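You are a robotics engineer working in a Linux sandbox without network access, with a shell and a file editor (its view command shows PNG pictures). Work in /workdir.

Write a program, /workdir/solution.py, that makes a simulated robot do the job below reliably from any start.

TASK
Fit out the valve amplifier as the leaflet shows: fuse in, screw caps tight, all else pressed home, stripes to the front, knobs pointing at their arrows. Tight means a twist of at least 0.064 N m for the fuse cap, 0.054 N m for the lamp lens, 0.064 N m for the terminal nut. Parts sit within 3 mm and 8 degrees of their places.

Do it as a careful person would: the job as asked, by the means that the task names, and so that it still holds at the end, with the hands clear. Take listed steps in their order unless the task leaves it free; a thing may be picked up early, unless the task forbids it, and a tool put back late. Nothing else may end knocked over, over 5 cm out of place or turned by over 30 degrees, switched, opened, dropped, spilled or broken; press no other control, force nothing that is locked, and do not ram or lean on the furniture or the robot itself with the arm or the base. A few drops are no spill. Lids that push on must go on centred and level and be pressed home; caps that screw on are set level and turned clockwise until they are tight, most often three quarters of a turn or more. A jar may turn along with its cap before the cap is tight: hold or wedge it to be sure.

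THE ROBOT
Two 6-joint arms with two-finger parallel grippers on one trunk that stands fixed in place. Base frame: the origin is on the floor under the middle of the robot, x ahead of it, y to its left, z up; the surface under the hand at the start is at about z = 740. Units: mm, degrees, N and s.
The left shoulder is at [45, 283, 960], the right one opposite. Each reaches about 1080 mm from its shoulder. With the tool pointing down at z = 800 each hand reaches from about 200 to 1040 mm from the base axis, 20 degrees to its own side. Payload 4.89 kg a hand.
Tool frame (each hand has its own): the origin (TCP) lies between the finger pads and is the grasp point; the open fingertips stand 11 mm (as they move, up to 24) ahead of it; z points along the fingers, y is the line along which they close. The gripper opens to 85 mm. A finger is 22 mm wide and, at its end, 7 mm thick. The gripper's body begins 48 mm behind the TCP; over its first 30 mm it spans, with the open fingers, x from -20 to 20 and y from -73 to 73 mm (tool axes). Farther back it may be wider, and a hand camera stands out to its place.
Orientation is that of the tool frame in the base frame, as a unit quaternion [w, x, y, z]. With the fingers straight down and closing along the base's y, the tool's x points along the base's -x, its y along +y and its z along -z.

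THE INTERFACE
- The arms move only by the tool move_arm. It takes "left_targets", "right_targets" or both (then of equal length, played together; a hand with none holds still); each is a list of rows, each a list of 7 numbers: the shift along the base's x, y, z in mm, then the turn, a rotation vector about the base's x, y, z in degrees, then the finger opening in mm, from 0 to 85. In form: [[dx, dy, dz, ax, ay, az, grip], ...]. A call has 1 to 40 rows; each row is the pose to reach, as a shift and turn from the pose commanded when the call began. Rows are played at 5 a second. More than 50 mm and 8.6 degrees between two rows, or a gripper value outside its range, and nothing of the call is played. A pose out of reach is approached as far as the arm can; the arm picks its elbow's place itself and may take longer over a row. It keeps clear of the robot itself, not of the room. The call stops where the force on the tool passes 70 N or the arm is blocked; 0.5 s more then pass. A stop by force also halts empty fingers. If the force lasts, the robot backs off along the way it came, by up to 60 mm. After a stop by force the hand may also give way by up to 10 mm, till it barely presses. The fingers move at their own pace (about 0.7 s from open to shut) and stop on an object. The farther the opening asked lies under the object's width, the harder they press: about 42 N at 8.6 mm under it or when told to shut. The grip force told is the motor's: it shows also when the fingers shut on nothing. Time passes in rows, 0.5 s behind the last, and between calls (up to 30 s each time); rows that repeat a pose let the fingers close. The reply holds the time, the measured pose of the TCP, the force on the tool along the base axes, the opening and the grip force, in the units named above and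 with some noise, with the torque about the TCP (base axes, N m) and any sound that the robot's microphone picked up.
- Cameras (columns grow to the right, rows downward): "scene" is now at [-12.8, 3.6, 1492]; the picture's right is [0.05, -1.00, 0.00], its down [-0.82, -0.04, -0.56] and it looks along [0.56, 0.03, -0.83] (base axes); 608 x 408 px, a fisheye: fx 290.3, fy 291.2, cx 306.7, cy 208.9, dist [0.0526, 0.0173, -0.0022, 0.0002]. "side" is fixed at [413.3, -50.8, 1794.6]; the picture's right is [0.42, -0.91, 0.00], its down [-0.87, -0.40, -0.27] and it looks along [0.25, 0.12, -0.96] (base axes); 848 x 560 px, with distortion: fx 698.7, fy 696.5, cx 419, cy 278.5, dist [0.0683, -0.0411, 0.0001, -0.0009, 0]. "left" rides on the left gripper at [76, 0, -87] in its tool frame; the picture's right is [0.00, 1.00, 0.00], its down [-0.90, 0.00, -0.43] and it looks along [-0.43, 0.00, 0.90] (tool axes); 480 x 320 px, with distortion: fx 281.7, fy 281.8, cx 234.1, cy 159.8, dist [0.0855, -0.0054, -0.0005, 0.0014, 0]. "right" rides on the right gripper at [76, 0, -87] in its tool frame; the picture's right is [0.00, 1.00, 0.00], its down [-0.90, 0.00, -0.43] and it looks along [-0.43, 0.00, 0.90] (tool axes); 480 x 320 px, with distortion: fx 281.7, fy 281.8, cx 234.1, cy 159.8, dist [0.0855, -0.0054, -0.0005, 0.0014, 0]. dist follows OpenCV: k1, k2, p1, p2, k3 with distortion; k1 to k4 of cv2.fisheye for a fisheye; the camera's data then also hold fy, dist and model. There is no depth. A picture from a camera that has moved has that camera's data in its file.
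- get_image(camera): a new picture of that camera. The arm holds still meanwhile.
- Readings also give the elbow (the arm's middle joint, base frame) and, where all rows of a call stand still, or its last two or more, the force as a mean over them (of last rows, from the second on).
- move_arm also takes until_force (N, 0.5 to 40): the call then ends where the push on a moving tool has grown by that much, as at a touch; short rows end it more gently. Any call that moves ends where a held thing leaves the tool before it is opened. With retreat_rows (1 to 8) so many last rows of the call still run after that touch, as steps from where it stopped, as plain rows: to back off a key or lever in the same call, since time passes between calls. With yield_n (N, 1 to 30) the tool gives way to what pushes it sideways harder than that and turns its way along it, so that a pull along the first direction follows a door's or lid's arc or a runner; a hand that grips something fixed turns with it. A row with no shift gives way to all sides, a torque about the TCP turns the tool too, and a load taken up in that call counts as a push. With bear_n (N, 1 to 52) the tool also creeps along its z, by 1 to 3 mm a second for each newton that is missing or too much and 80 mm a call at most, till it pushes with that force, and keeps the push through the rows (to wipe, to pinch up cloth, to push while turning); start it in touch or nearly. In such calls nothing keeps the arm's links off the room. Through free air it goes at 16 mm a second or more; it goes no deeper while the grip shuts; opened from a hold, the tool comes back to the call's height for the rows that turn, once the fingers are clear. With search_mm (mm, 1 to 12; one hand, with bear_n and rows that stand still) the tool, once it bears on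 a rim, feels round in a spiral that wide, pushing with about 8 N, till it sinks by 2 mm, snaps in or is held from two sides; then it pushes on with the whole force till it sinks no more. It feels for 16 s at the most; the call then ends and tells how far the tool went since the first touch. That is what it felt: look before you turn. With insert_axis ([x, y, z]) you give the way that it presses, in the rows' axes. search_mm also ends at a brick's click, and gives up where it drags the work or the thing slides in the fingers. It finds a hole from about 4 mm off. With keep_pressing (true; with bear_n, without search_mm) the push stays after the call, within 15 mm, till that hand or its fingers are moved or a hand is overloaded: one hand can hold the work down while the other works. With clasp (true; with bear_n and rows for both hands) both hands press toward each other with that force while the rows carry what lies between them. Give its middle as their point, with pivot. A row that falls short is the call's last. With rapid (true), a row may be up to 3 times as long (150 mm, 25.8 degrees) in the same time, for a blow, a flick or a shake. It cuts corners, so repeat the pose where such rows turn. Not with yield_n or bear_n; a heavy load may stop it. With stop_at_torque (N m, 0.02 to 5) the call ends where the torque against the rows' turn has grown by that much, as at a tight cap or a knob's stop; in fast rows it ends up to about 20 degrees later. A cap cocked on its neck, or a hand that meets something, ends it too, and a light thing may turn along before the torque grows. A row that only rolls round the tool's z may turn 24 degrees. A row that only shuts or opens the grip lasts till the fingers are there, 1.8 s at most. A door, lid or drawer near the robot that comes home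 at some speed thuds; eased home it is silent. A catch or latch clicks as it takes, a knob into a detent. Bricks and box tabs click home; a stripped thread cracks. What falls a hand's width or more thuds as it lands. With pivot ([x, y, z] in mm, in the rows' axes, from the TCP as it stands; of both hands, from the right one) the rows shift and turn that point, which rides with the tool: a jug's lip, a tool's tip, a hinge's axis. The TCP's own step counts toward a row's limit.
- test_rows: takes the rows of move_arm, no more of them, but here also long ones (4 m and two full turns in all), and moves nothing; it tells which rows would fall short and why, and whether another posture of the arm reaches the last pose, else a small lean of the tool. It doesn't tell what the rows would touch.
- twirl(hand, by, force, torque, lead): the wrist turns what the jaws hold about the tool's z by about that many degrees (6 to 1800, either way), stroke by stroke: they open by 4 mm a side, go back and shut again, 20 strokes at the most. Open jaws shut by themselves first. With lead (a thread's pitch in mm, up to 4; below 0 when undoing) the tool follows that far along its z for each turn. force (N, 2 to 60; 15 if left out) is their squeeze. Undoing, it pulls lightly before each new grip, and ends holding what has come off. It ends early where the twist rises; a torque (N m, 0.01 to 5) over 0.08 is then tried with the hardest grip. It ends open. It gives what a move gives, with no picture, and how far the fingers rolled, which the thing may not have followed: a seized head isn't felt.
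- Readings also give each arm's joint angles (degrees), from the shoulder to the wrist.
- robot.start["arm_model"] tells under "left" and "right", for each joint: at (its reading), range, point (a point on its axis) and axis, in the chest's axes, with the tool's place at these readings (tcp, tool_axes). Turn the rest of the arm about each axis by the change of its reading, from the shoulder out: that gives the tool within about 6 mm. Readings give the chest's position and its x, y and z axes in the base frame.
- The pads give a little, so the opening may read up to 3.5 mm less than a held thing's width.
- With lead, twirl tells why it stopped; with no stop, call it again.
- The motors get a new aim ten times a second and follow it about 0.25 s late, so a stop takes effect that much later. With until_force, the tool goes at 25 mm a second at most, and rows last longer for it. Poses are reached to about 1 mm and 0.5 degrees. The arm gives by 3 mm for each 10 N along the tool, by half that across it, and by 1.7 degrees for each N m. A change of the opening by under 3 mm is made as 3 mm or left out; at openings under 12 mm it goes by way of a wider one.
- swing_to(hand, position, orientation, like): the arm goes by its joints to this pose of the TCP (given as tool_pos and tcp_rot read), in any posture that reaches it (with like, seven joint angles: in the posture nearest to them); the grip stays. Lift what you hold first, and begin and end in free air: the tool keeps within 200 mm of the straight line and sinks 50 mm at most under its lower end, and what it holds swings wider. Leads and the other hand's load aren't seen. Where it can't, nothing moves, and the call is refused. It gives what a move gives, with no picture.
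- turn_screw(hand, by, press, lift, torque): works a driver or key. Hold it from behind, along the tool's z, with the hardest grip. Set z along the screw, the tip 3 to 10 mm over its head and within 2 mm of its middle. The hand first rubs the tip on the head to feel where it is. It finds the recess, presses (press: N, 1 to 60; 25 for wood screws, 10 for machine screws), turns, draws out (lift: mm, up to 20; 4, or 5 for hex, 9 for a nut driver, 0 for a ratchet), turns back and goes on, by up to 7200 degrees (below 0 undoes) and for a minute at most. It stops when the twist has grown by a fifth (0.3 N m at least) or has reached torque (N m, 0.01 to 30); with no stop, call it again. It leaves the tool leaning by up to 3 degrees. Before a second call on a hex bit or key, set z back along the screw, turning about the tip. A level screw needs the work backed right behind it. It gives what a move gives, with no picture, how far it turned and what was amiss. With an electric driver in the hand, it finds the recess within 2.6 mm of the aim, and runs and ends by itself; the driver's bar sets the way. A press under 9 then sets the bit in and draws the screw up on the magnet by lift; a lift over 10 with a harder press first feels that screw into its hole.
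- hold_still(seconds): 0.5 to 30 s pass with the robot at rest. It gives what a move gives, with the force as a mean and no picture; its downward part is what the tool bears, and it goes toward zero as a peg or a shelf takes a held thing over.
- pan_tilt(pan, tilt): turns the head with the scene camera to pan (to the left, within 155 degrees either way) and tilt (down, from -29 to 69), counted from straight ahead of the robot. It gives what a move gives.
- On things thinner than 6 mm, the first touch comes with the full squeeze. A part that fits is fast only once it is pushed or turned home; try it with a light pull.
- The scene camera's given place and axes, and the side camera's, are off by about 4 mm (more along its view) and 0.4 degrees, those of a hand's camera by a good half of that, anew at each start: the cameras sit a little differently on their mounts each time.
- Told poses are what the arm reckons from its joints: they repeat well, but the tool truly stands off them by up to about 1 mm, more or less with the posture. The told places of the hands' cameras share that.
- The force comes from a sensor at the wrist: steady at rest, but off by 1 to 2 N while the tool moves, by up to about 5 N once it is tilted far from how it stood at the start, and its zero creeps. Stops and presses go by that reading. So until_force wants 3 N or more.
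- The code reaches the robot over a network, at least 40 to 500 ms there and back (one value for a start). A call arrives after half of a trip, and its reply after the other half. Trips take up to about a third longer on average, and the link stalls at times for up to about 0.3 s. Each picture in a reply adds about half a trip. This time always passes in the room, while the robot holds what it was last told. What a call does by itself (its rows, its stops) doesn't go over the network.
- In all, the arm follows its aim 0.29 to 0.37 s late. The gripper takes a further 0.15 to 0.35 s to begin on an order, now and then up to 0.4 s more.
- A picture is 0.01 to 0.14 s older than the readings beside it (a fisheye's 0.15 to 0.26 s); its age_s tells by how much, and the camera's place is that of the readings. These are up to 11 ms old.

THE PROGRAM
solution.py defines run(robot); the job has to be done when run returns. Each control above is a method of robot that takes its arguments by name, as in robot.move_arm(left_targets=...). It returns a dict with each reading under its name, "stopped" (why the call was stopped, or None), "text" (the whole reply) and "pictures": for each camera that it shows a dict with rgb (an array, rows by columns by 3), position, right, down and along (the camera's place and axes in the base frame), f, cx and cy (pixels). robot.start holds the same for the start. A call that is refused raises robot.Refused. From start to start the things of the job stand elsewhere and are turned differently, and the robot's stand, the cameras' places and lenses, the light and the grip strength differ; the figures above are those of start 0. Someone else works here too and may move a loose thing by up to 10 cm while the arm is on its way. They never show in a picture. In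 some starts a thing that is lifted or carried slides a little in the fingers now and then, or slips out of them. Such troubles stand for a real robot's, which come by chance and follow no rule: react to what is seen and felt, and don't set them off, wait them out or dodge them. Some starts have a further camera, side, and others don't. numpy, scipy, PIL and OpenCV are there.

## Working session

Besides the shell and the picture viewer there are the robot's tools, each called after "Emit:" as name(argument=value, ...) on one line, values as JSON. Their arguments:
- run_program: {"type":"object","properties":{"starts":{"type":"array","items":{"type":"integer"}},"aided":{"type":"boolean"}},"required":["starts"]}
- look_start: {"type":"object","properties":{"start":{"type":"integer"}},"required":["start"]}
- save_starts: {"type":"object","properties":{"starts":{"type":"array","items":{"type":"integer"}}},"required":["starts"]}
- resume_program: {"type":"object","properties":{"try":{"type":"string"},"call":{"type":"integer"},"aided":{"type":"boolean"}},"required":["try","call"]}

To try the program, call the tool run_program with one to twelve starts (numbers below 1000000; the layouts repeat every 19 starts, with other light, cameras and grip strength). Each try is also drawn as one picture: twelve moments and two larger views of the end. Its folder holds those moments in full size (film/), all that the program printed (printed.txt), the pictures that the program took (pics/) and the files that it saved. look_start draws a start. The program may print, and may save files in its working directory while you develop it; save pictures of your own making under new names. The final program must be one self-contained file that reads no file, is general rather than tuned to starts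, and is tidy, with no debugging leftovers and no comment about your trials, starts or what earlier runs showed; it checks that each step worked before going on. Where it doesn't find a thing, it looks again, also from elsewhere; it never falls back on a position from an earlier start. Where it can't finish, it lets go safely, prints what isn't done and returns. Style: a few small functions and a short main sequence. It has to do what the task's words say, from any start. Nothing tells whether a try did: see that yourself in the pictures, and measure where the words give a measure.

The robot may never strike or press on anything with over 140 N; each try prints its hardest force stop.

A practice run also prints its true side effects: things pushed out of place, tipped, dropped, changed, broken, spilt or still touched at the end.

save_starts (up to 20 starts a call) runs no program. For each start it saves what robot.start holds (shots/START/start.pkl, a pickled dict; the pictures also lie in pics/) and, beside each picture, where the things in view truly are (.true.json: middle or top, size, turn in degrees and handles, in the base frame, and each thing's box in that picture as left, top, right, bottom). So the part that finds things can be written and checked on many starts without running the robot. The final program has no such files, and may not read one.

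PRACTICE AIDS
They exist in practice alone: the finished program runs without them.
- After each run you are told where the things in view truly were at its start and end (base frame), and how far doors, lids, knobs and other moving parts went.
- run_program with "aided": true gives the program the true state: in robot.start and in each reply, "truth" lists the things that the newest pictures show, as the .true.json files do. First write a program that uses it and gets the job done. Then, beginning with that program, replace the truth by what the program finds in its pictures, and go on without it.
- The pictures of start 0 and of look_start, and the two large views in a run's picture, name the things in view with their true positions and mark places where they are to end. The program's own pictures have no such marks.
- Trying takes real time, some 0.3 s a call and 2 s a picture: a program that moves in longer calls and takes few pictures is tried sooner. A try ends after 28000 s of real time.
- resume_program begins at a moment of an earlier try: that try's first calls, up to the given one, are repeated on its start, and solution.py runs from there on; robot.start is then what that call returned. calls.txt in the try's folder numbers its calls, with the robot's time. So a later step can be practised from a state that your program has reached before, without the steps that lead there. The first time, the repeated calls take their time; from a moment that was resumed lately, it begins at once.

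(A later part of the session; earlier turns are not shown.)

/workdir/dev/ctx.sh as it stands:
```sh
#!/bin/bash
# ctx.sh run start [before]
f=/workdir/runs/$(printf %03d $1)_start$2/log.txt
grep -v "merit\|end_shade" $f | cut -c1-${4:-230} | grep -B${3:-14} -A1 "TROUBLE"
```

Emit:
run_program(starts=[124,126,127,128,129,130,131,132,133,134,135,136], aided=true)

```text
start 124: the program ran to its end; ended at 2398 s after 953 calls; force stops 0; side effects: none; picture: runs/031_start124/film.png
truly, at the start (base frame, mm): amplifier chassis middle [640.0, -55.0, 793.0], turned -90.0 degrees; cartridge fuse middle [495.0, 234.0, 760.0], turned 90.0 degrees; output valve middle [705.0, 166.0, 807.0], turned 90.0 degrees; output valve middle [705.0, 234.0, 807.0], turned 90.0 degrees; rectifier valve middle [635.0, 166.0, 796.0], turned 90.0 degrees; driver valve middle [495.0, 166.0, 780.0], turned 90.0 degrees; driver valve middle [565.0, 166.0, 780.0], turned 90.0 degrees; filter capacitor middle [459.0, -7.0, 754.0], turned -151.0 degrees; filter capacitor middle [490.0, 71.0, 754.0], turned -44.0 degrees; screening can middle [457.0, -132.0, 755.0], turned -174.0 degrees; screening can middle [495.0, -249.0, 755.0], turned -139.0 degrees; pointer knob middle [713.0, -278.0, 748.0], turned -84.0 degrees; pointer knob middle [667.0, -287.0, 748.0], turned -93.0 degrees; pointer knob middle [556.0, -255.0, 748.0], turned -88.0 degrees; fuse cap middle [498.0, -374.0, 749.0], turned 80.0 degrees; lamp lens middle [766.0, -165.0, 749.0], turned -67.0 degrees
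truly, at the end (base frame, mm): amplifier chassis middle [640.0, -55.0, 793.0], turned -90.0 degrees; cartridge fuse middle [577.0, 73.0, 808.0], turned 0.0 degrees; output valve middle [637.0, -144.0, 837.0], turned 90.0 degrees; output valve middle [637.0, 33.0, 837.0], turned 90.0 degrees; rectifier valve middle [698.0, -55.0, 826.0], turned 90.0 degrees; driver valve middle [637.0, -26.0, 810.0], turned 90.0 degrees; driver valve middle [637.0, -84.0, 810.0], turned 90.0 degrees; filter capacitor middle [698.0, -7.0, 812.0], turned 90.0 degrees; filter capacitor middle [698.0, -103.0, 812.0], turned 90.0 degrees; screening can middle [637.0, -26.0, 819.0], turned 8.0 degrees; screening can middle [637.0, -84.0, 819.0], turned -50.0 degrees; pointer knob middle [578.0, -97.0, 801.0], turned -88.0 degrees; pointer knob middle [578.0, -55.0, 801.0], turned -89.0 degrees; pointer knob middle [578.0, -13.0, 801.0], turned -90.0 degrees; fuse cap middle [578.0, 73.0, 815.0], turned -102.0 degrees; lamp lens middle [578.0, 32.0, 803.0], turned 12.0 degrees
Looking again: the screening can is not where it was seen.
The amplifier is fitted out.

start 126: the program ran to its end; ended at 3154 s after 1223 calls; force stops 0; side effects: none; picture: runs/031_start126/film.png
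truly, at the start (base frame, mm): amplifier chassis middle [685.0, 72.0, 793.0], turned -91.0 degrees; cartridge fuse middle [545.0, 334.0, 760.0], turned 90.0 degrees; output valve middle [755.0, 266.0, 807.0], turned 90.0 degrees; output valve middle [755.0, 334.0, 807.0], turned 90.0 degrees; rectifier valve middle [685.0, 266.0, 796.0], turned 90.0 degrees; driver valve middle [545.0, 266.0, 780.0], turned 90.0 degrees; driver valve middle [615.0, 266.0, 780.0], turned 90.0 degrees; filter capacitor middle [521.0, 16.0, 754.0], turned 82.0 degrees; filter capacitor middle [456.0, 139.0, 753.0], turned 97.0 degrees; screening can middle [525.0, -93.0, 755.0], turned -99.0 degrees; screening can middle [764.0, -154.0, 755.0], turned -36.0 degrees; pointer knob middle [559.0, -179.0, 748.0], turned -82.0 degrees; pointer knob middle [695.0, -201.0, 748.0], turned -86.0 degrees; pointer knob middle [630.0, -189.0, 748.0], turned 25.0 degrees; fuse cap middle [690.0, -241.0, 753.0], turned -84.0 degrees; lamp lens middle [563.0, -292.0, 749.0], turned -81.0 degrees
truly, at the end (base frame, mm): amplifier chassis middle [685.0, 72.0, 793.0], turned -91.0 degrees; cartridge fuse middle [626.0, 202.0, 808.0], turned 3.0 degrees; output valve middle [755.0, 266.0, 807.0], turned 90.0 degrees; output valve middle [755.0, 334.0, 807.0], turned 90.0 degrees; rectifier valve middle [685.0, 266.0, 796.0], turned 90.0 degrees; driver valve middle [670.0, -27.0, 800.0], turned -115.0 degrees; driver valve middle [683.0, 101.0, 810.0], turned 179.0 degrees; filter capacitor middle [742.0, 23.0, 812.0], turned 89.0 degrees; filter capacitor middle [744.0, 119.0, 812.0], turned 89.0 degrees; screening can middle [525.0, -93.0, 755.0], turned -99.0 degrees; screening can middle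 [764.0, -154.0, 755.0], turned -36.0 degrees; pointer knob middle [624.0, 115.0, 801.0], turned -89.0 degrees; pointer knob middle [622.0, 31.0, 801.0], turned -90.0 degrees; pointer knob middle [623.0, 73.0, 801.0], turned -91.0 degrees; fuse cap middle [626.0, 201.0, 815.0], turned -39.0 degrees; lamp lens middle [625.0, 160.0, 803.0], turned 55.0 degrees
Looking again: the driver valve is not in its seat.
Looking again: the driver valve is not in its seat.
Looking again: the fingers did not close on the driver valve.
Looking again: the fingers did not close on the driver valve.
dev stop

start 127: the program ran to its end; ended at 2082 s after 791 calls; force stops 0; side effects: none; picture: runs/031_start127/film.png
truly, at the start (base frame, mm): amplifier chassis middle [740.0, 45.0, 793.0], turned -90.0 degrees; cartridge fuse middle [629.0, 325.0, 760.0], turned 91.0 degrees; output valve middle [839.0, 259.0, 807.0], turned 91.0 degrees; output valve middle [839.0, 327.0, 807.0], turned 91.0 degrees; rectifier valve middle [769.0, 258.0, 796.0], turned 91.0 degrees; driver valve middle [630.0, 257.0, 780.0], turned 91.0 degrees; driver valve middle [699.0, 258.0, 780.0], turned 91.0 degrees; filter capacitor middle [557.0, 135.0, 754.0], turned -102.0 degrees; filter capacitor middle [542.0, 311.0, 754.0], turned 122.0 degrees; screening can middle [624.0, -171.0, 755.0], turned -98.0 degrees; screening can middle [570.0, 43.0, 755.0], turned 143.0 degrees; pointer knob middle [743.0, -184.0, 748.0], turned -159.0 degrees; pointer knob middle [747.0, -231.0, 748.0], turned -83.0 degrees; pointer knob middle [578.0, -111.0, 748.0], turned -93.0 degrees; fuse cap middle [757.0, -141.0, 753.0], turned -121.0 degrees; lamp lens middle [802.0, -165.0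, 749.0], turned -85.0 degrees
truly, at the end (base frame, mm): amplifier chassis middle [740.0, 45.0, 793.0], turned -90.0 degrees; cartridge fuse middle [678.0, 173.0, 808.0], turned 75.0 degrees; output valve middle [737.0, -43.0, 837.0], turned 90.0 degrees; output valve middle [737.0, 133.0, 837.0], turned 90.0 degrees; rectifier valve middle [798.0, 45.0, 826.0], turned 90.0 degrees; driver valve middle [737.0, 74.0, 810.0], turned -180.0 degrees; driver valve middle [737.0, 16.0, 810.0], turned 90.0 degrees; filter capacitor middle [798.0, -3.0, 812.0], turned 90.0 degrees; filter capacitor middle [798.0, 93.0, 812.0], turned 90.0 degrees; screening can middle [737.0, 16.0, 819.0], turned 16.0 degrees; screening can middle [737.0, 74.0, 819.0], turned -104.0 degrees; pointer knob middle [678.0, 45.0, 801.0], turned -90.0 degrees; pointer knob middle [678.0, 3.0, 801.0], turned -89.0 degrees; pointer knob middle [678.0, 87.0, 801.0], turned -90.0 degrees; fuse cap middle [678.0, 173.0, 815.0], turned 152.0 degrees; lamp lens middle [678.0, 132.0, 803.0], turned -127.0 degrees
The amplifier is fitted out.

start 128: the program ran to its end; ended at 2432 s after 920 calls; force stops 0; side effects: none; picture: runs/031_start128/film.png
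truly, at the start (base frame, mm): amplifier chassis middle [711.0, 57.0, 793.0], turned 99.0 degrees; cartridge fuse middle [545.0, 334.0, 760.0], turned 90.0 degrees; output valve middle [755.0, 266.0, 807.0], turned 90.0 degrees; output valve middle [755.0, 334.0, 807.0], turned 90.0 degrees; rectifier valve middle [685.0, 266.0, 796.0], turned 90.0 degrees; driver valve middle [545.0, 266.0, 780.0], turned 90.0 degrees; driver valve middle [615.0, 266.0, 780.0], turned 90.0 degrees; filter capacitor middle [479.0, 98.0, 754.0], turned 22.0 degrees; filter capacitor middle [491.0, 233.0, 754.0], turned 24.0 degrees; screening can middle [618.0, -324.0, 755.0], turned -136.0 degrees; screening can middle [523.0, -133.0, 755.0], turned -123.0 degrees; pointer knob middle [809.0, -150.0, 748.0], turned -101.0 degrees; pointer knob middle [672.0, -196.0, 748.0], turned 175.0 degrees; pointer knob middle [676.0, -138.0, 748.0], turned -85.0 degrees; fuse cap middle [499.0, -227.0, 753.0], turned -63.0 degrees; lamp lens middle [526.0, -19.0, 749.0], turned -78.0 degrees
truly, at the end (base frame, mm): amplifier chassis middle [711.0, 57.0, 793.0], turned 99.0 degrees; cartridge fuse middle [792.0, -60.0, 808.0], turned 145.0 degrees; output valve middle [728.0, -29.0, 837.0], turned -81.0 degrees; output valve middle [700.0, 144.0, 837.0], turned -81.0 degrees; rectifier valve middle [654.0, 47.0, 826.0], turned -81.0 degrees; driver valve middle [719.0, 29.0, 810.0], turned -81.0 degrees; driver valve middle [709.0, 86.0, 810.0], turned 99.0 degrees; filter capacitor middle [662.0, 0.0, 812.0], turned -81.0 degrees; filter capacitor middle [646.0, 95.0, 812.0], turned -81.0 degrees; screening can middle [709.0, 86.0, 819.0], turned -77.0 degrees; screening can middle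 [719.0, 29.0, 819.0], turned 104.0 degrees; pointer knob middle [765.0, 108.0, 801.0], turned 100.0 degrees; pointer knob middle [779.0, 25.0, 801.0], turned 99.0 degrees; pointer knob middle [772.0, 67.0, 801.0], turned 101.0 degrees; fuse cap middle [793.0, -60.0, 815.0], turned -38.0 degrees; lamp lens middle [786.0, -19.0, 803.0], turned -6.0 degrees
Looking again: the capacitor left the fingers.
The amplifier is fitted out.

start 129: the program ran to its end; ended at 2404 s after 908 calls; force stops 0; side effects: none; picture: runs/031_start129/film.png
truly, at the start (base frame, mm): amplifier chassis middle [618.0, -34.0, 793.0], turned -2.0 degrees; cartridge fuse middle [495.0, 234.0, 760.0], turned 90.0 degrees; output valve middle [705.0, 166.0, 807.0], turned 90.0 degrees; output valve middle [705.0, 234.0, 807.0], turned 90.0 degrees; rectifier valve middle [635.0, 166.0, 796.0], turned 90.0 degrees; driver valve middle [495.0, 166.0, 780.0], turned 90.0 degrees; driver valve middle [565.0, 166.0, 780.0], turned 90.0 degrees; filter capacitor middle [687.0, 100.0, 754.0], turned -120.0 degrees; filter capacitor middle [436.0, 177.0, 754.0], turned 175.0 degrees; screening can middle [588.0, -174.0, 755.0], turned -4.0 degrees; screening can middle [540.0, -420.0, 755.0], turned -3.0 degrees; pointer knob middle [723.0, -187.0, 748.0], turned -153.0 degrees; pointer knob middle [747.0, -250.0, 748.0], turned -23.0 degrees; pointer knob middle [577.0, -225.0, 748.0], turned -99.0 degrees; fuse cap middle [510.0, -318.0, 749.0], turned -160.0 degrees; lamp lens middle [621.0, -315.0, 749.0], turned -96.0 degrees
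truly, at the end (base frame, mm): amplifier chassis middle [618.0, -34.0, 793.0], turned -2.0 degrees; cartridge fuse middle [487.0, -91.0, 808.0], turned 118.0 degrees; output valve middle [530.0, -33.0, 837.0], turned 178.0 degrees; output valve middle [706.0, -41.0, 837.0], turned 178.0 degrees; rectifier valve middle [620.0, 24.0, 826.0], turned 178.0 degrees; driver valve middle [589.0, -36.0, 810.0], turned -2.0 degrees; driver valve middle [647.0, -38.0, 810.0], turned 178.0 degrees; filter capacitor middle [668.0, 22.0, 812.0], turned 178.0 degrees; filter capacitor middle [572.0, 26.0, 812.0], turned 178.0 degrees; screening can middle [647.0, -38.0, 819.0], turned 135.0 degrees; screening can middle [589.0, -36.0, 819.0], turned 102.0 degrees; pointer knob middle [615.0, -96.0, 801.0], turned -4.0 degrees; pointer knob middle [657.0, -98.0, 801.0], turned 1.0 degrees; pointer knob middle [573.0, -94.0, 801.0], turned -1.0 degrees; fuse cap middle [488.0, -91.0, 815.0], turned 62.0 degrees; lamp lens middle [529.0, -93.0, 803.0], turned -42.0 degrees
The amplifier is fitted out.

start 130: the program ran to its end; ended at 2376 s after 1008 calls; force stops 0; side effects: none; picture: runs/031_start130/film.png
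truly, at the start (base frame, mm): amplifier chassis middle [777.0, 58.0, 793.0], turned 96.0 degrees; cartridge fuse middle [595.0, 334.0, 760.0], turned 90.0 degrees; output valve middle [805.0, 266.0, 807.0], turned 90.0 degrees; output valve middle [805.0, 334.0, 807.0], turned 90.0 degrees; rectifier valve middle [735.0, 266.0, 796.0], turned 90.0 degrees; driver valve middle [595.0, 266.0, 780.0], turned 90.0 degrees; driver valve middle [665.0, 266.0, 780.0], turned 90.0 degrees; filter capacitor middle [573.0, 4.0, 754.0], turned 27.0 degrees; filter capacitor middle [933.0, 330.0, 754.0], turned -141.0 degrees; screening can middle [591.0, -238.0, 755.0], turned -54.0 degrees; screening can middle [920.0, -228.0, 755.0], turned -4.0 degrees; pointer knob middle [728.0, -186.0, 748.0], turned -73.0 degrees; pointer knob middle [842.0, -238.0, 748.0], turned -80.0 degrees; pointer knob middle [560.0, -144.0, 748.0], turned -57.0 degrees; fuse cap middle [738.0, -130.0, 753.0], turned -121.0 degrees; lamp lens middle [632.0, 83.0, 749.0], turned 122.0 degrees
truly, at the end (base frame, mm): amplifier chassis middle [777.0, 58.0, 793.0], turned 96.0 degrees; cartridge fuse middle [851.0, -64.0, 808.0], turned 36.0 degrees; output valve middle [805.0, 266.0, 807.0], turned 90.0 degrees; output valve middle [805.0, 334.0, 807.0], turned 90.0 degrees; rectifier valve middle [735.0, 266.0, 796.0], turned 90.0 degrees; driver valve middle [783.0, 29.0, 810.0], turned 6.0 degrees; driver valve middle [777.0, 87.0, 810.0], turned -174.0 degrees; filter capacitor middle [724.0, 5.0, 812.0], turned -84.0 degrees; filter capacitor middle [715.0, 100.0, 812.0], turned -84.0 degrees; screening can middle [783.0, 29.0, 819.0], turned 111.0 degrees; screening can middle [927.0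, -231.0, 755.0], turned -95.0 degrees; pointer knob middle [839.0, 64.0, 801.0], turned 94.0 degrees; pointer knob middle [835.0, 106.0, 801.0], turned 96.0 degrees; pointer knob middle [843.0, 22.0, 801.0], turned 96.0 degrees; fuse cap middle [851.0, -63.0, 815.0], turned -37.0 degrees; lamp lens middle [847.0, -23.0, 803.0], turned 72.0 degrees
Looking again: the knob is not where it was seen.
Looking again: the capacitor left the fingers.
Looking again: the fingers met something on their way to the screening can.
Looking again: the screening can left the fingers.
dev stop

start 131: the program ran to its end; ended at 2177 s after 868 calls; force stops 0; side effects: none; picture: runs/031_start131/film.png
truly, at the start (base frame, mm): amplifier chassis middle [740.0, -5.0, 793.0], turned -90.0 degrees; cartridge fuse middle [595.0, 284.0, 760.0], turned 90.0 degrees; output valve middle [805.0, 216.0, 807.0], turned 90.0 degrees; output valve middle [805.0, 284.0, 807.0], turned 90.0 degrees; rectifier valve middle [735.0, 216.0, 796.0], turned 90.0 degrees; driver valve middle [595.0, 216.0, 780.0], turned 90.0 degrees; driver valve middle [665.0, 216.0, 780.0], turned 90.0 degrees; filter capacitor middle [531.0, 112.0, 754.0], turned -169.0 degrees; filter capacitor middle [545.0, 9.0, 754.0], turned -41.0 degrees; screening can middle [572.0, -428.0, 755.0], turned -98.0 degrees; screening can middle [537.0, -218.0, 755.0], turned 131.0 degrees; pointer knob middle [718.0, -196.0, 748.0], turned -92.0 degrees; pointer knob middle [825.0, -234.0, 748.0], turned -70.0 degrees; pointer knob middle [661.0, -221.0, 748.0], turned -114.0 degrees; fuse cap middle [600.0, -231.0, 753.0], turned -97.0 degrees; lamp lens middle [692.0, -270.0, 749.0], turned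 180.0 degrees
truly, at the end (base frame, mm): amplifier chassis middle [740.0, -5.0, 793.0], turned -90.0 degrees; cartridge fuse middle [678.0, 123.0, 808.0], turned 164.0 degrees; output valve middle [737.0, 83.0, 837.0], turned 90.0 degrees; output valve middle [737.0, -93.0, 837.0], turned 90.0 degrees; rectifier valve middle [798.0, -5.0, 826.0], turned 90.0 degrees; driver valve middle [737.0, 24.0, 810.0], turned 180.0 degrees; driver valve middle [737.0, -34.0, 810.0], turned 0.0 degrees; filter capacitor middle [798.0, 43.0, 812.0], turned 90.0 degrees; filter capacitor middle [798.0, -53.0, 812.0], turned 90.0 degrees; screening can middle [737.0, -34.0, 819.0], turned 90.0 degrees; screening can middle [737.0, 24.0, 819.0], turned 53.0 degrees; pointer knob middle [678.0, -5.0, 801.0], turned -89.0 degrees; pointer knob middle [678.0, -47.0, 801.0], turned -88.0 degrees; pointer knob middle [678.0, 37.0, 801.0], turned -89.0 degrees; fuse cap middle [678.0, 123.0, 815.0], turned -18.0 degrees; lamp lens middle [678.0, 82.0, 803.0], turned -132.0 degrees
Looking again: the screening can is not where it was seen.
The amplifier is fitted out.

start 132: the program ran to its end; ended at 2180 s after 767 calls; force stops 0; side effects: none; picture: runs/031_start132/film.png
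truly, at the start (base frame, mm): amplifier chassis middle [744.0, 53.0, 793.0], turned 8.0 degrees; cartridge fuse middle [645.0, 284.0, 760.0], turned 90.0 degrees; output valve middle [855.0, 216.0, 807.0], turned 90.0 degrees; output valve middle [855.0, 284.0, 807.0], turned 90.0 degrees; rectifier valve middle [785.0, 216.0, 796.0], turned 90.0 degrees; driver valve middle [645.0, 216.0, 780.0], turned 90.0 degrees; driver valve middle [715.0, 216.0, 780.0], turned 90.0 degrees; filter capacitor middle [785.0, 284.0, 781.0], turned 90.0 degrees; filter capacitor middle [561.0, 218.0, 754.0], turned 99.0 degrees; screening can middle [654.0, -173.0, 755.0], turned 68.0 degrees; screening can middle [785.0, -130.0, 755.0], turned -107.0 degrees; pointer knob middle [905.0, -224.0, 748.0], turned -88.0 degrees; pointer knob middle [776.0, -247.0, 748.0], turned -73.0 degrees; pointer knob middle [702.0, -243.0, 748.0], turned -77.0 degrees; fuse cap middle [801.0, -191.0, 753.0], turned -65.0 degrees; lamp lens middle [863.0, -187.0, 749.0], turned -88.0 degrees
truly, at the end (base frame, mm): amplifier chassis middle [744.0, 53.0, 793.0], turned 8.0 degrees; cartridge fuse middle [626.0, -26.0, 808.0], turned -97.0 degrees; output valve middle [658.0, 38.0, 837.0], turned -172.0 degrees; output valve middle [832.0, 62.0, 837.0], turned -172.0 degrees; rectifier valve middle [736.0, 110.0, 826.0], turned -172.0 degrees; driver valve middle [716.0, 46.0, 810.0], turned 98.0 degrees; driver valve middle [773.0, 54.0, 810.0], turned 8.0 degrees; filter capacitor middle [688.0, 104.0, 812.0], turned -172.0 degrees; filter capacitor middle [784.0, 117.0, 812.0], turned -172.0 degrees; screening can middle [716.0, 46.0, 819.0], turned 67.0 degrees; screening can middle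 [773.0, 54.0, 819.0], turned -127.0 degrees; pointer knob middle [794.0, -3.0, 801.0], turned 8.0 degrees; pointer knob middle [753.0, -8.0, 801.0], turned 8.0 degrees; pointer knob middle [711.0, -14.0, 801.0], turned 7.0 degrees; fuse cap middle [626.0, -26.0, 815.0], turned 6.0 degrees; lamp lens middle [666.0, -21.0, 803.0], turned -18.0 degrees
The amplifier is fitted out.

start 133: the program ran to its end; ended at 2661 s after 932 calls; force stops 0; side effects: none; picture: runs/031_start133/film.png
truly, at the start (base frame, mm): amplifier chassis middle [644.0, 51.0, 793.0], turned -106.0 degrees; cartridge fuse middle [595.0, 334.0, 760.0], turned 90.0 degrees; output valve middle [805.0, 266.0, 807.0], turned 90.0 degrees; output valve middle [805.0, 334.0, 807.0], turned 90.0 degrees; rectifier valve middle [735.0, 266.0, 796.0], turned 90.0 degrees; driver valve middle [595.0, 266.0, 780.0], turned 90.0 degrees; driver valve middle [665.0, 266.0, 780.0], turned 90.0 degrees; filter capacitor middle [807.0, 73.0, 754.0], turned 50.0 degrees; filter capacitor middle [506.0, 273.0, 754.0], turned 125.0 degrees; screening can middle [923.0, -148.0, 755.0], turned 147.0 degrees; screening can middle [606.0, -193.0, 755.0], turned -46.0 degrees; pointer knob middle [803.0, -140.0, 748.0], turned 160.0 degrees; pointer knob middle [691.0, -284.0, 748.0], turned -111.0 degrees; pointer knob middle [804.0, -208.0, 748.0], turned -62.0 degrees; fuse cap middle [751.0, -163.0, 753.0], turned -111.0 degrees; lamp lens middle [831.0, -46.0, 749.0], turned 180.0 degrees
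truly, at the end (base frame, mm): amplifier chassis middle [644.0, 51.0, 793.0], turned -106.0 degrees; cartridge fuse middle [620.0, 191.0, 808.0], turned -1.0 degrees; output valve middle [667.0, 136.0, 837.0], turned 74.0 degrees; output valve middle [617.0, -33.0, 837.0], turned 74.0 degrees; rectifier valve middle [700.0, 34.0, 826.0], turned 74.0 degrees; driver valve middle [649.0, 80.0, 810.0], turned 74.0 degrees; driver valve middle [633.0, 24.0, 810.0], turned -16.0 degrees; filter capacitor middle [686.0, -11.0, 812.0], turned 74.0 degrees; filter capacitor middle [713.0, 81.0, 812.0], turned 74.0 degrees; screening can middle [633.0, 24.0, 819.0], turned -119.0 degrees; screening can middle [649.0, 80.0, 819.0], turned 13.0 degrees; pointer knob middle [584.0, 68.0, 801.0], turned -107.0 degrees; pointer knob middle [596.0, 109.0, 801.0], turned -106.0 degrees; pointer knob middle [573.0, 28.0, 801.0], turned -106.0 degrees; fuse cap middle [620.0, 191.0, 815.0], turned -75.0 degrees; lamp lens middle [609.0, 152.0, 803.0], turned 136.0 degrees
Looking again: the fuse cap is not where it was seen.
The amplifier is fitted out.

start 134: the program ran to its end; ended at 2131 s after 847 calls; force stops 0; side effects: none; picture: runs/031_start134/film.png
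truly, at the start (base frame, mm): amplifier chassis middle [640.0, 45.0, 793.0], turned -90.0 degrees; cartridge fuse middle [495.0, 334.0, 760.0], turned 90.0 degrees; output valve middle [705.0, 266.0, 807.0], turned 90.0 degrees; output valve middle [705.0, 334.0, 807.0], turned 90.0 degrees; rectifier valve middle [635.0, 266.0, 796.0], turned 90.0 degrees; driver valve middle [495.0, 266.0, 780.0], turned 90.0 degrees; driver valve middle [565.0, 266.0, 780.0], turned 90.0 degrees; filter capacitor middle [819.0, 307.0, 754.0], turned 13.0 degrees; filter capacitor middle [498.0, 192.0, 754.0], turned 126.0 degrees; screening can middle [431.0, -351.0, 755.0], turned 48.0 degrees; screening can middle [480.0, -144.0, 755.0], turned -162.0 degrees; pointer knob middle [720.0, -194.0, 748.0], turned 161.0 degrees; pointer knob middle [538.0, -236.0, 748.0], turned 64.0 degrees; pointer knob middle [473.0, -61.0, 748.0], turned -59.0 degrees; fuse cap middle [687.0, -150.0, 749.0], turned -180.0 degrees; lamp lens middle [457.0, 87.0, 749.0], turned -166.0 degrees
truly, at the end (base frame, mm): amplifier chassis middle [640.0, 45.0, 793.0], turned -90.0 degrees; cartridge fuse middle [578.0, 173.0, 808.0], turned 75.0 degrees; output valve middle [637.0, 133.0, 837.0], turned 90.0 degrees; output valve middle [637.0, -44.0, 837.0], turned 90.0 degrees; rectifier valve middle [698.0, 45.0, 826.0], turned 90.0 degrees; driver valve middle [637.0, 74.0, 810.0], turned 0.0 degrees; driver valve middle [637.0, 16.0, 810.0], turned -180.0 degrees; filter capacitor middle [698.0, -3.0, 812.0], turned 90.0 degrees; filter capacitor middle [698.0, 93.0, 812.0], turned 90.0 degrees; screening can middle [637.0, 74.0, 819.0], turned -96.0 degrees; screening can middle [637.0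, 16.0, 819.0], turned -104.0 degrees; pointer knob middle [578.0, 3.0, 801.0], turned -89.0 degrees; pointer knob middle [578.0, 45.0, 801.0], turned -91.0 degrees; pointer knob middle [578.0, 87.0, 801.0], turned -90.0 degrees; fuse cap middle [578.0, 173.0, 815.0], turned 75.0 degrees; lamp lens middle [578.0, 132.0, 803.0], turned -104.0 degrees
The amplifier is fitted out.

start 135: the program ran to its end; ended at 2040 s after 749 calls; force stops 0; side effects: va filter0 on the floor; picture: runs/031_start135/film.png
truly, at the start (base frame, mm): amplifier chassis middle [690.0, -105.0, 793.0], turned -90.0 degrees; cartridge fuse middle [545.0, 184.0, 760.0], turned 90.0 degrees; output valve middle [755.0, 116.0, 807.0], turned 90.0 degrees; output valve middle [755.0, 184.0, 807.0], turned 90.0 degrees; rectifier valve middle [685.0, 116.0, 796.0], turned 90.0 degrees; driver valve middle [545.0, 116.0, 780.0], turned 90.0 degrees; driver valve middle [615.0, 116.0, 780.0], turned 90.0 degrees; filter capacitor middle [924.0, 172.0, 754.0], turned 172.0 degrees; filter capacitor middle [517.0, 37.0, 754.0], turned -111.0 degrees; screening can middle [810.0, -188.0, 755.0], turned -127.0 degrees; screening can middle [529.0, -293.0, 755.0], turned -131.0 degrees; pointer knob middle [672.0, -302.0, 748.0], turned 53.0 degrees; pointer knob middle [685.0, -354.0, 748.0], turned -122.0 degrees; pointer knob middle [608.0, -314.0, 748.0], turned -92.0 degrees; fuse cap middle [640.0, -421.0, 753.0], turned -61.0 degrees; lamp lens middle [527.0, -61.0, 749.0], turned -36.0 degrees
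truly, at the end (base frame, mm): amplifier chassis middle [690.0, -105.0, 793.0], turned -90.0 degrees; cartridge fuse middle [628.0, 23.0, 808.0], turned 90.0 degrees; output valve middle [755.0, 116.0, 807.0], turned 90.0 degrees; output valve middle [755.0, 184.0, 807.0], turned 90.0 degrees; rectifier valve middle [685.0, 116.0, 796.0], turned 90.0 degrees; driver valve middle [545.0, 116.0, 780.0], turned 90.0 degrees; driver valve middle [615.0, 116.0, 780.0], turned 90.0 degrees; filter capacitor middle [370.0, 263.0, 14.0], turned -3.0 degrees; filter capacitor middle [748.0, -57.0, 812.0], turned 90.0 degrees; screening can middle [810.0, -188.0, 755.0], turned -127.0 degrees; screening can middle [529.0, -293.0, 755.0], turned -131.0 degrees; pointer knob middle [628.0, -105.0, 801.0], turned -92.0 degrees; pointer knob middle [628.0, -147.0, 801.0], turned -89.0 degrees; pointer knob middle [628.0, -63.0, 801.0], turned -88.0 degrees; fuse cap middle [628.0, 23.0, 815.0], turned -46.0 degrees; lamp lens middle [628.0, -18.0, 803.0], turned -4.0 degrees
Looking again: the capacitor left the fingers.
Looking again: no capacitor is to be seen.
Looking again: no capacitor is to be seen.
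Looking again: no capacitor is to be seen.
dev stop

start 136: the program ran to its end; ended at 2091 s after 836 calls; force stops 0; side effects: none; picture: runs/031_start136/film.png
truly, at the start (base frame, mm): amplifier chassis middle [640.0, 95.0, 793.0], turned -90.0 degrees; cartridge fuse middle [462.0, 373.0, 760.0], turned 91.0 degrees; output valve middle [673.0, 308.0, 807.0], turned 91.0 degrees; output valve middle [672.0, 376.0, 807.0], turned 91.0 degrees; rectifier valve middle [603.0, 307.0, 796.0], turned 91.0 degrees; driver valve middle [463.0, 305.0, 780.0], turned 91.0 degrees; driver valve middle [533.0, 306.0, 780.0], turned 91.0 degrees; filter capacitor middle [494.0, 216.0, 754.0], turned -177.0 degrees; filter capacitor middle [827.0, 356.0, 754.0], turned -41.0 degrees; screening can middle [415.0, -157.0, 755.0], turned -67.0 degrees; screening can middle [518.0, -256.0, 755.0], turned 153.0 degrees; pointer knob middle [664.0, -114.0, 748.0], turned -102.0 degrees; pointer knob middle [766.0, -187.0, 748.0], turned -118.0 degrees; pointer knob middle [681.0, -159.0, 748.0], turned -71.0 degrees; fuse cap middle [608.0, -113.0, 749.0], turned -124.0 degrees; lamp lens middle [494.0, -67.0, 749.0], turned -86.0 degrees
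truly, at the end (base frame, mm): amplifier chassis middle [640.0, 95.0, 793.0], turned -90.0 degrees; cartridge fuse middle [578.0, 223.0, 808.0], turned 60.0 degrees; output valve middle [638.0, 7.0, 837.0], turned 90.0 degrees; output valve middle [637.0, 183.0, 837.0], turned 90.0 degrees; rectifier valve middle [698.0, 95.0, 826.0], turned 90.0 degrees; driver valve middle [637.0, 123.0, 810.0], turned -90.0 degrees; driver valve middle [637.0, 66.0, 810.0], turned 90.0 degrees; filter capacitor middle [698.0, 143.0, 812.0], turned 90.0 degrees; filter capacitor middle [698.0, 47.0, 812.0], turned 90.0 degrees; screening can middle [637.0, 124.0, 819.0], turned 31.0 degrees; screening can middle [637.0, 66.0, 819.0], turned -89.0 degrees; pointer knob middle [578.0, 137.0, 801.0], turned -89.0 degrees; pointer knob middle [578.0, 53.0, 801.0], turned -89.0 degrees; pointer knob middle [578.0, 95.0, 801.0], turned -89.0 degrees; fuse cap middle [578.0, 223.0, 815.0], turned -43.0 degrees; lamp lens middle [578.0, 182.0, 803.0], turned -83.0 degrees
The amplifier is fitted out.
```

```bash
cd /workdir; C=$(ls ctx.sh dev/ctx.sh 2>/dev/null | head -1); echo $C; ./$C 31 126 22 200 | grep -v "last reply"
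```

```text
dev/ctx.sh
 737   2070    sink -> 15.5 F9 [683.7 101.1 851.1  88.4   0.2] [0.1, -0.7, 0.5]
 740   2075    is_caught -> False 0.3 [ 0.1 -0.5 -1. ] [-0.2 -0.8 -1.1]
 741   2079    search l [684.2, 99.2, 845.0] [0.2, -1.9, 0.6]  it sank and bears again, or is held from two sides [[1.7, -1.9, -5.8]]
 744   2084    is_caught -> False 0.5 [ 0.1 -2.6 -0.5] [-0.3 -0.8 -0.9]
 747   2090    sink -> 9.7 F9 [683.4  98.3 845.3  88.7  -0.5] [0.7, -4.6, 0.3]
 750   2095    is_caught -> False 1.5 [ 2.4 -6.2  0.1] [ 0.9 -4.5 -1. ]
 751   2112    search l [685.3, 99.9, 844.1] [1.4, 2.3, 6.1]  [[0.3, 0.4, -0.9]]
 754   2117    is_caught -> True 5.1 [1.8 0.8 4. ] [-3.4 -0.1  5.6]
 755   2120    sink -> 8.5 F18 [684.6  99.2 844.1  85.1   0.1] [-0.4, -1.3, 1.5]
 758   2125    is_caught -> False 1.7 [ 0.6  0.2 -0.6] [-1.1  0.3 -0.6]
 761   2131    sink -> 8.6 F9 [683.7 100.8 844.2  95.5   0.2] [-0.2, -0.7, 0.4]
 764   2136    is_caught -> False 0.7 [ 0.1 -0.6 -1.1] [-0.6 -0.6 -1.4]
 765   2154    search l [682.8, 103.2, 843.7] [1.2, -10.0, 7.4]  [[-0.7, 2.5, -0.5]]
 768   2158    is_caught -> True 6.4 [ 7.1 -9.7  4.2] [ 0.5 -7.9  4.4]
 769   2161    sink -> 7.8 F18 [683.1 104.3 843.4  96.2  -1.2] [0.5, -1.9, -0.4]
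 772   2166    is_caught -> False 0.7 [ 0.4 -2.5 -0.3] [-0.4 -1.1 -1.2]
 775   2172    sink -> 8.1 F9 [683.2 101.3 843.7  81.8   0.2] [-0.2, -0.6, 0.8]
 778   2177    is_caught -> False 0.3 [ 0.3  0.7 -0.9] [-0.2 -0.7 -0.6]
 779   2194    search l [683.9, 105.2, 843.1] [-2.3, -8.7, 7.7]  [[0.6, 3.6, -0.7]]
 780   2198    sink -> 7.0 F18 [683.5 106.6 842.6  81.7  -2.5] [0.9, -5.2, 0.1]
 782   2202   press 
 785   2210    sink -> -16.8 F25 [684.1 101.3 847.4  74.9   0. ] [-0.2, -0.5, -0.5]
 786   2212  TROUBLE the driver valve is not in its seat ['run', 'fill_all', 'fill', 'is_home']
--
1047   2806   take_hold right [681.6  42.9 844.2 283.8   0. ] w20 o34 c6.0 to [681.8  43.  790. ]
1050   2813    refit -> driver valve [679.1  39.2 818.1] S-1 q0.37 | err [ 1.1 -0.8 -1.9] dyaw -32 tilt 10 n58
1050   2813   take_hold right [679.1  39.2 844.2  43.8   0. ] w20 o34 c6.0 to [681.8  43.  790. ]
1053   2820    refit -> driver valve [676.7  39.6 818.1] S-1 q0.49 | err [-1.3 -0.4 -1.9] dyaw -32 tilt 10 n56
1057   2829   install 
1059   2830    refit_chassis -> [-0.3 -0.  -1.1] 0.2 q0.86 n75 err [ 0.2 -0.1] HELD driver valve [681.9  43.6 840.3] S-1 q0.38 | err [-0.1 -0.4 -2.7] dyaw -31 tilt 4 gap 20.1
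1061   2836    sink -> 9.0 F9 [681.6  42.2 845.6  43.6  -0.3] [1.0, 0.5, 0.5]
1064   2840    is_caught -> False 0.8 [ 0.9 -0.2 -0.4] [0.7 0.7 0. ]
1065   2858    search r [684.5, 41.6, 844.9] [1.5, 4.6, 8.9]  [[2.9, -0.5, -0.7]]
1068   2863    is_caught -> True 4.9 [2.9 1.2 6.6] [-2.9  2.4  7.5]
1069   2866    sink -> 8.1 F18 [684.3  39.4 844.7  43.7   0. ] [0.9, 0.5, 2.4]
1072   2870    is_caught -> False 2.8 [ 1.3  0.  -0.3] [-0.9  1.8 -0.2]
1075   2877    sink -> 8.4 F9 [681.5  42.2 845.   43.7  -0. ] [1.4, -0.1, 1.0]
1078   2882    is_caught -> False 0.6 [ 1.5  0.2 -0.6] [ 1.   0.6 -0.2]
1079   2899    search r [679.1, 47.1, 844.3] [-1.7, -3.2, 9.3]  [[-2.5, 5.0, -0.4]]
1082   2904    is_caught -> True 7.2 [ 1.5 -5.3  7.2] [-1.6  1.7  7.8]
1083   2907    sink -> 7.9 F18 [681.   46.8 844.5  44.4   0. ] [1.4, -0.2, 3.2]
1086   2912    is_caught -> True 6.7 [ 4.6 -5.3  2.6] [ 0.9  0.5 -0.5]
1088   2915   press 
1092   2923    sink -> 8.6 F25 [682.7  43.6 872.5  44.9   0.8] [1.6, 0.6, 1.8]
1093   2924   press 
1094   2930    sink -> -22.0 F36 [681.7  43.6 841.9  44.9   0.1] [0.4, 0.7, -0.2]
1095   2932  TROUBLE the driver valve is not in its seat ['run', 'fill_all', 'fill', 'is_home']
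1095   2932  let_go 
1096   2934  survey 
1150   3017  survey -> chassis [685.4  72. ] -91.3 rack [650.7 300.1] 0.0 cloud 54096 can 525,-92L 0.50*0.61; can 764,-155L 0.41*0.55; driver valve 710,13 0.29*0.28
1150   3017  fill =========== 11 driver valve real 2393 cpu 149
1150   3017   take_hold right [709.8  13.4 836.  345.    0. ] w20 o34 c10.0 to [681.8  43.  790. ]
1154   3032    refit -> driver valve [711.9  15.5 810. ] S0 q0.29 | err [12.9 -8.5  5. ] dyaw 179 tilt 102 n56
1158   3040  TROUBLE the fingers did not close on the driver valve ['run', 'fill_all', 'fill', 'advance', 'take_hold']
1158   3040  let_go 
1159   3042  survey 
1212   3124  survey -> chassis [685.3  72.1] -91.4 rack [650.8 300.2] 0.0 cloud 54096 driver valve 712,16 0.29*0.28; can 525,-93L 0.50*0.57; can 764,-154L 0.42*0.51
1212   3124  fill =========== 11 driver valve real 2446 cpu 154
1212   3124   take_hold left [711.9  15.5 836.  345.    0. ] w20 o34 c11.8 to [681.6  43.1 790. ]
1219   3145    refit -> driver valve [712.5  14.3 810. ] S0 q0.21 | err [42.5 41.3 10. ] dyaw 25 tilt 90 n58
1223   3154  TROUBLE the fingers did not close on the driver valve ['run', 'fill_all', 'fill', 'advance', 'take_hold']
```

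```bash
cd /workdir; C=$(ls ctx.sh dev/ctx.sh 2>/dev/null | head -1); for s in 135 128 130; do echo == $s; ./$C 31 $s 8 200 | grep -v "last reply" | head -64; done
```

```text
== 135
 575   1746    pattern -> 0.218
 575   1746    pattern -> 0
 575   1746   find_bottom -> capacitor [548.5  15.3 753.4] L7 q0.58 | err [-0.5  0.3  0.4] yaw 97 tilt 90
 575   1746   take_hold left [561.   16.9 768.6 187.4  25. ] w27 o41 c15.5 to [614.4 184.1 760. ]
 578   1755    refit -> capacitor [548.5  15.3 753.4] L7 q0.00 | err [-0.5  0.3  0.4] yaw 97 tilt 90 n0
 582   1762    refit -> capacitor [548.5  15.2 753.4] L7 q0.57 | err [-0.5  0.2  0.4] yaw 97 tilt 90 n70
 588   1775   set_down [608.5 198.4 794.  112.4 -65. ]
 589   1777    STOP stopped in row 3 (left hand): the held thing left the tool; the commanded pose is now the measured one
 589   1777  TROUBLE the capacitor left the fingers ['run', 'fill_all', 'fill', 'advance', 'set_down', 'travel', 'glide', 'play', 'play', 'follow']
 589   1777  let_go 
 590   1778   heard thud
 590   1778  survey 
 644   1863  survey -> chassis [ 689.6 -104.9] -89.9 rack [649.5 150. ] -0.0 cloud 58039 can 529,-292L 0.52*0.59; can 810,-188L 0.41*0.58
 644   1863  fill =========== 9 capacitor real 1432 cpu 114
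 644   1863  TROUBLE no capacitor is to be seen ['run', 'fill_all', 'fill']
 644   1863  let_go 
 645   1872  survey 
 696   1950  survey -> chassis [ 689.6 -104.8] -89.9 rack [649.5 150.1] -0.0 cloud 58039 can 529,-293L 0.51*0.57; can 810,-188L 0.41*0.56
 696   1950  fill =========== 9 capacitor real 1482 cpu 122
 696   1950  TROUBLE no capacitor is to be seen ['run', 'fill_all', 'fill']
 696   1950  let_go 
 697   1960  survey 
 749   2039  survey -> chassis [ 689.6 -104.9] -89.9 rack [649.4 150.1] -0.0 cloud 58039 can 810,-188L 0.43*0.56; can 523,-288L 0.51*0.36
 749   2039  fill =========== 9 capacitor real 1537 cpu 129
 749   2039  TROUBLE no capacitor is to be seen ['run', 'fill_all', 'fill']
== 128
 559   1632    refit -> capacitor [490.7 233.  753.4] L114 q0.65 | err [-0.3 -0.  -0.6] yaw 24 tilt 90 n178
 559   1632    pattern -> 0.244
 559   1632    pattern -> -0.25
 559   1632   find_bottom -> capacitor [490.7 233.  753.4] L114 q0.66 | err [-0.3 -0.  -0.6] yaw 24 tilt 90
 559   1632   take_hold left [478.8 259.8 768.2 114.  -35. ] w27 o34 c19.9 to [614.8 334.2 760. ]
 563   1644    refit -> capacitor [490.3 233.5 753.4] L114 q0.67 | err [-0.7  0.5 -0.6] yaw 24 tilt 90 n90
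 566   1651   set_down [600.7 327.9 810.9  24.   55. ]
 568   1653    STOP stopped in row 1 (left hand): the held thing left the tool; the commanded pose is now the measured one
 568   1653  TROUBLE the capacitor left the fingers ['run', 'fill_all', 'fill', 'advance', 'set_down', 'travel', 'glide', 'play', 'play', 'follow']
== 130
 392   1230    twirl [-0.5, 0.6, 0.0] 1.0 2 the twist at the wrist rose to the torque asked for [830.2, 150.4, 822.9] -34.9
 394   1232   press 
 397   1238    sink -> 0.0 F4 [829.1 151.5 834.2 -45.2  -0.1] [-0.1, 0.0, 1.3]
 398   1240   is_home -> True red nut [829.4 151.2 802.3] S6 q0.74
 398   1240  fill =========== 5 knob real 937 cpu 37
 398   1240   find_mark 
 403   1247    refit -> knob [ 560.3 -138.7  748. ] S0 q0.15 | err [ 23.3 -41.7   0. ] dyaw -48 tilt 0 n58
 405   1252    refit -> knob [ 562.8 -143.6  748. ] S0 q0.16 | err [ 25.8 -46.6   0. ] dyaw -48 tilt 0 n44
 405   1252  TROUBLE the knob is not where it was seen ['run', 'fill_all', 'fill', 'find_mark', 'locate']
--
 654   1703    pattern -> 0.142
 654   1703    pattern -> -0.11
 654   1703   find_bottom -> capacitor [909.3 361.  753.4] L-96 q0.59 | err [0.3 0.  0.4] yaw 174 tilt 90
 654   1703   take_hold left [907.2 342.1 768.6 -96.4 -25. ] w27 o41 c13.9 to [663.7 334.2 760. ]
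 660   1719    refit -> capacitor [909.4 360.  753.4] L-96 q0.57 | err [ 0.4 -1.   0.4] yaw 174 tilt 90 n70
 664   1726   set_down [649.3 339.8 800.9 -21.4  65. ]
 665   1728    heard thud
 665   1728    STOP stopped in row 5 (left hand): the held thing left the tool; the commanded pose is now the measured one
 665   1728  TROUBLE the capacitor left the fingers ['run', 'fill_all', 'fill', 'advance', 'set_down', 'travel', 'glide', 'play', 'play', 'follow']
--
 897   2178    sink -> 0.6 F3 [ 931.6 -227.4  794.5  -75.    -0.1] [0.4, 0.8, 0.9]
 899   2183   find_bottom 
 910   2205    refit -> screening can [ 911.6 -229.5  755. ] L176 q0.27 | err [-7.4  0.5  0. ] yaw -94 tilt 90 n142
 910   2205    pattern -> 0
 910   2205    pattern -> -0.07
 910   2205   find_bottom -> screening can [ 911.6 -229.5  755. ] L176 q0.48 | err [-7.4  0.5  0. ] yaw -94 tilt 90
 910   2205   take_hold right [ 911.6 -228.4  767.2   85.7   -5. ] w58 o72 c11.4 to [ 642.6 -196.1  755. ]
 915   2226    refit -> screening can [ 909.4 -228.9  755. ] L176 q0.30 | err [-9.6  1.1  0. ] yaw -94 tilt 90 n72
 917   2229  TROUBLE the fingers met something on their way to the screening can ['run', 'fill_all', 'fill', 'advance', 'take_hold']
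--
 989   2336    sink -> 0.1 F3 [ 927.3 -230.8  794.   -75.     0.2] [-0.1, 0.5, 1.1]
 991   2341   find_bottom 
1001   2360    refit -> screening can [ 902.3 -228.6  755. ] L175 q0.26 | err [-15.7   1.4   0. ] yaw -95 tilt 90 n163
1001   2360    pattern -> 0
1001   2360    pattern -> -0.04
1001   2360   find_bottom -> screening can [ 902.3 -228.6  755. ] L175 q0.51 | err [-15.7   1.4   0. ] yaw -95 tilt 90
1001   2360   take_hold right [ 876.  -226.3  766.9  355.1   45. ] w30 o44 c16.1 to [ 630. -170.  740.]
1004   2368    refit -> screening can [ 902.8 -227.2  755. ] L174 q0.24 | err [-15.2   2.8   0. ] yaw -95 tilt 90 n54
1008   2376  TROUBLE the screening can left the fingers ['run', 'fill_all', 'fill', 'advance', 'lift', 'feel', '<genexpr>', 'play', 'play', 'follow']
```

```bash
cd /workdir; for f in $(grep -l "left the fingers" runs/0*/log.txt); do echo "== $f"; grep -v "merit\|pattern\|refit ->\|mark_in" $f | grep -B5 "TROUBLE.*left the fingers" | grep "take_hold\|set_down \[\|install $\|STOP\|TROUBLE" | cut -c1-150; done; grep -A1 "left the fingers" runs/031_start135/log.txt | cut -c1-900
```

```text
== runs/027_start57/log.txt
 546   1548   set_down [657.8 344.8 800.3 125.  -45. ]
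 555   1568  TROUBLE the capacitor left the fingers ['run', 'fill', 'set_down', 'lower_into', 'search', 'play', 'play']
== runs/027_start72/log.txt
 712   1816   set_down [566.6 249.7 794.4  84.6 -65. ]
 713   1817    STOP stopped in row 4 (left hand): the held thing left the tool; the commanded pose is now the measured one
 713   1817  TROUBLE the capacitor left the fingers ['run', 'fill', 'set_down', 'travel', 'glide', 'play', 'play']
== runs/030_start121/log.txt
 605   1769   take_hold left [485.6  22.8 765.1 -89.7 -55. ] w27 o41 c11.4 to [635.  366.1 760. ]
 615   1794   set_down [628.9 376.6 804.  -59.7  35. ]
 616   1796    STOP stopped in row 3 (left hand): the held thing left the tool; the commanded pose is now the measured one
 616   1796  TROUBLE the capacitor left the fingers ['run', 'fill_all', 'fill', 'advance', 'set_down', 'travel', 'glide', 'play', 'play', 'follow']
== runs/031_start128/log.txt
 559   1632   take_hold left [478.8 259.8 768.2 114.  -35. ] w27 o34 c19.9 to [614.8 334.2 760. ]
 566   1651   set_down [600.7 327.9 810.9  24.   55. ]
 568   1653    STOP stopped in row 1 (left hand): the held thing left the tool; the commanded pose is now the measured one
 568   1653  TROUBLE the capacitor left the fingers ['run', 'fill_all', 'fill', 'advance', 'set_down', 'travel', 'glide', 'play', 'play', 'follow']
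== runs/031_start130/log.txt
 654   1703   take_hold left [907.2 342.1 768.6 -96.4 -25. ] w27 o41 c13.9 to [663.7 334.2 760. ]
 664   1726   set_down [649.3 339.8 800.9 -21.4  65. ]
 665   1728    STOP stopped in row 5 (left hand): the held thing left the tool; the commanded pose is now the measured one
 665   1728  TROUBLE the capacitor left the fingers ['run', 'fill_all', 'fill', 'advance', 'set_down', 'travel', 'glide', 'play', 'play', 'follow']
1001   2360   take_hold right [ 876.  -226.3  766.9  355.1   45. ] w30 o44 c16.1 to [ 630. -170.  740.]
1008   2376  TROUBLE the screening can left the fingers ['run', 'fill_all', 'fill', 'advance', 'lift', 'feel', '<genexpr>', 'play', 'play', 'follow']
== runs/031_start135/log.txt
 575   1746   take_hold left [561.   16.9 768.6 187.4  25. ] w27 o41 c15.5 to [614.4 184.1 760. ]
 588   1775   set_down [608.5 198.4 794.  112.4 -65. ]
 589   1777    STOP stopped in row 3 (left hand): the held thing left the tool; the commanded pose is now the measured one
 589   1777  TROUBLE the capacitor left the fingers ['run', 'fill_all', 'fill', 'advance', 'set_down', 'travel', 'glide', 'play', 'play', 'follow']
 589   1777  TROUBLE the capacitor left the fingers ['run', 'fill_all', 'fill', 'advance', 'set_down', 'travel', 'glide', 'play', 'play', 'follow']
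 589   1777  last reply: t: 1776.6 left_tool_pos: [561.2, 16.4, 873.1] left_tcp_rot: [0.014, 0.975, 0.061, -0.215] left_contact_force: [0.1, -1.1, -2.4] left_moment: [0.11, 0.17, -0.08] left_finger_gap: 0.0 left_grip_force: 22.4 left_joint angles: [22.2, 37.4, 0.0, 77.9, 93.3, 78.0, -152.9] left_elbow: [296.0, 315.9, 1298.0
```

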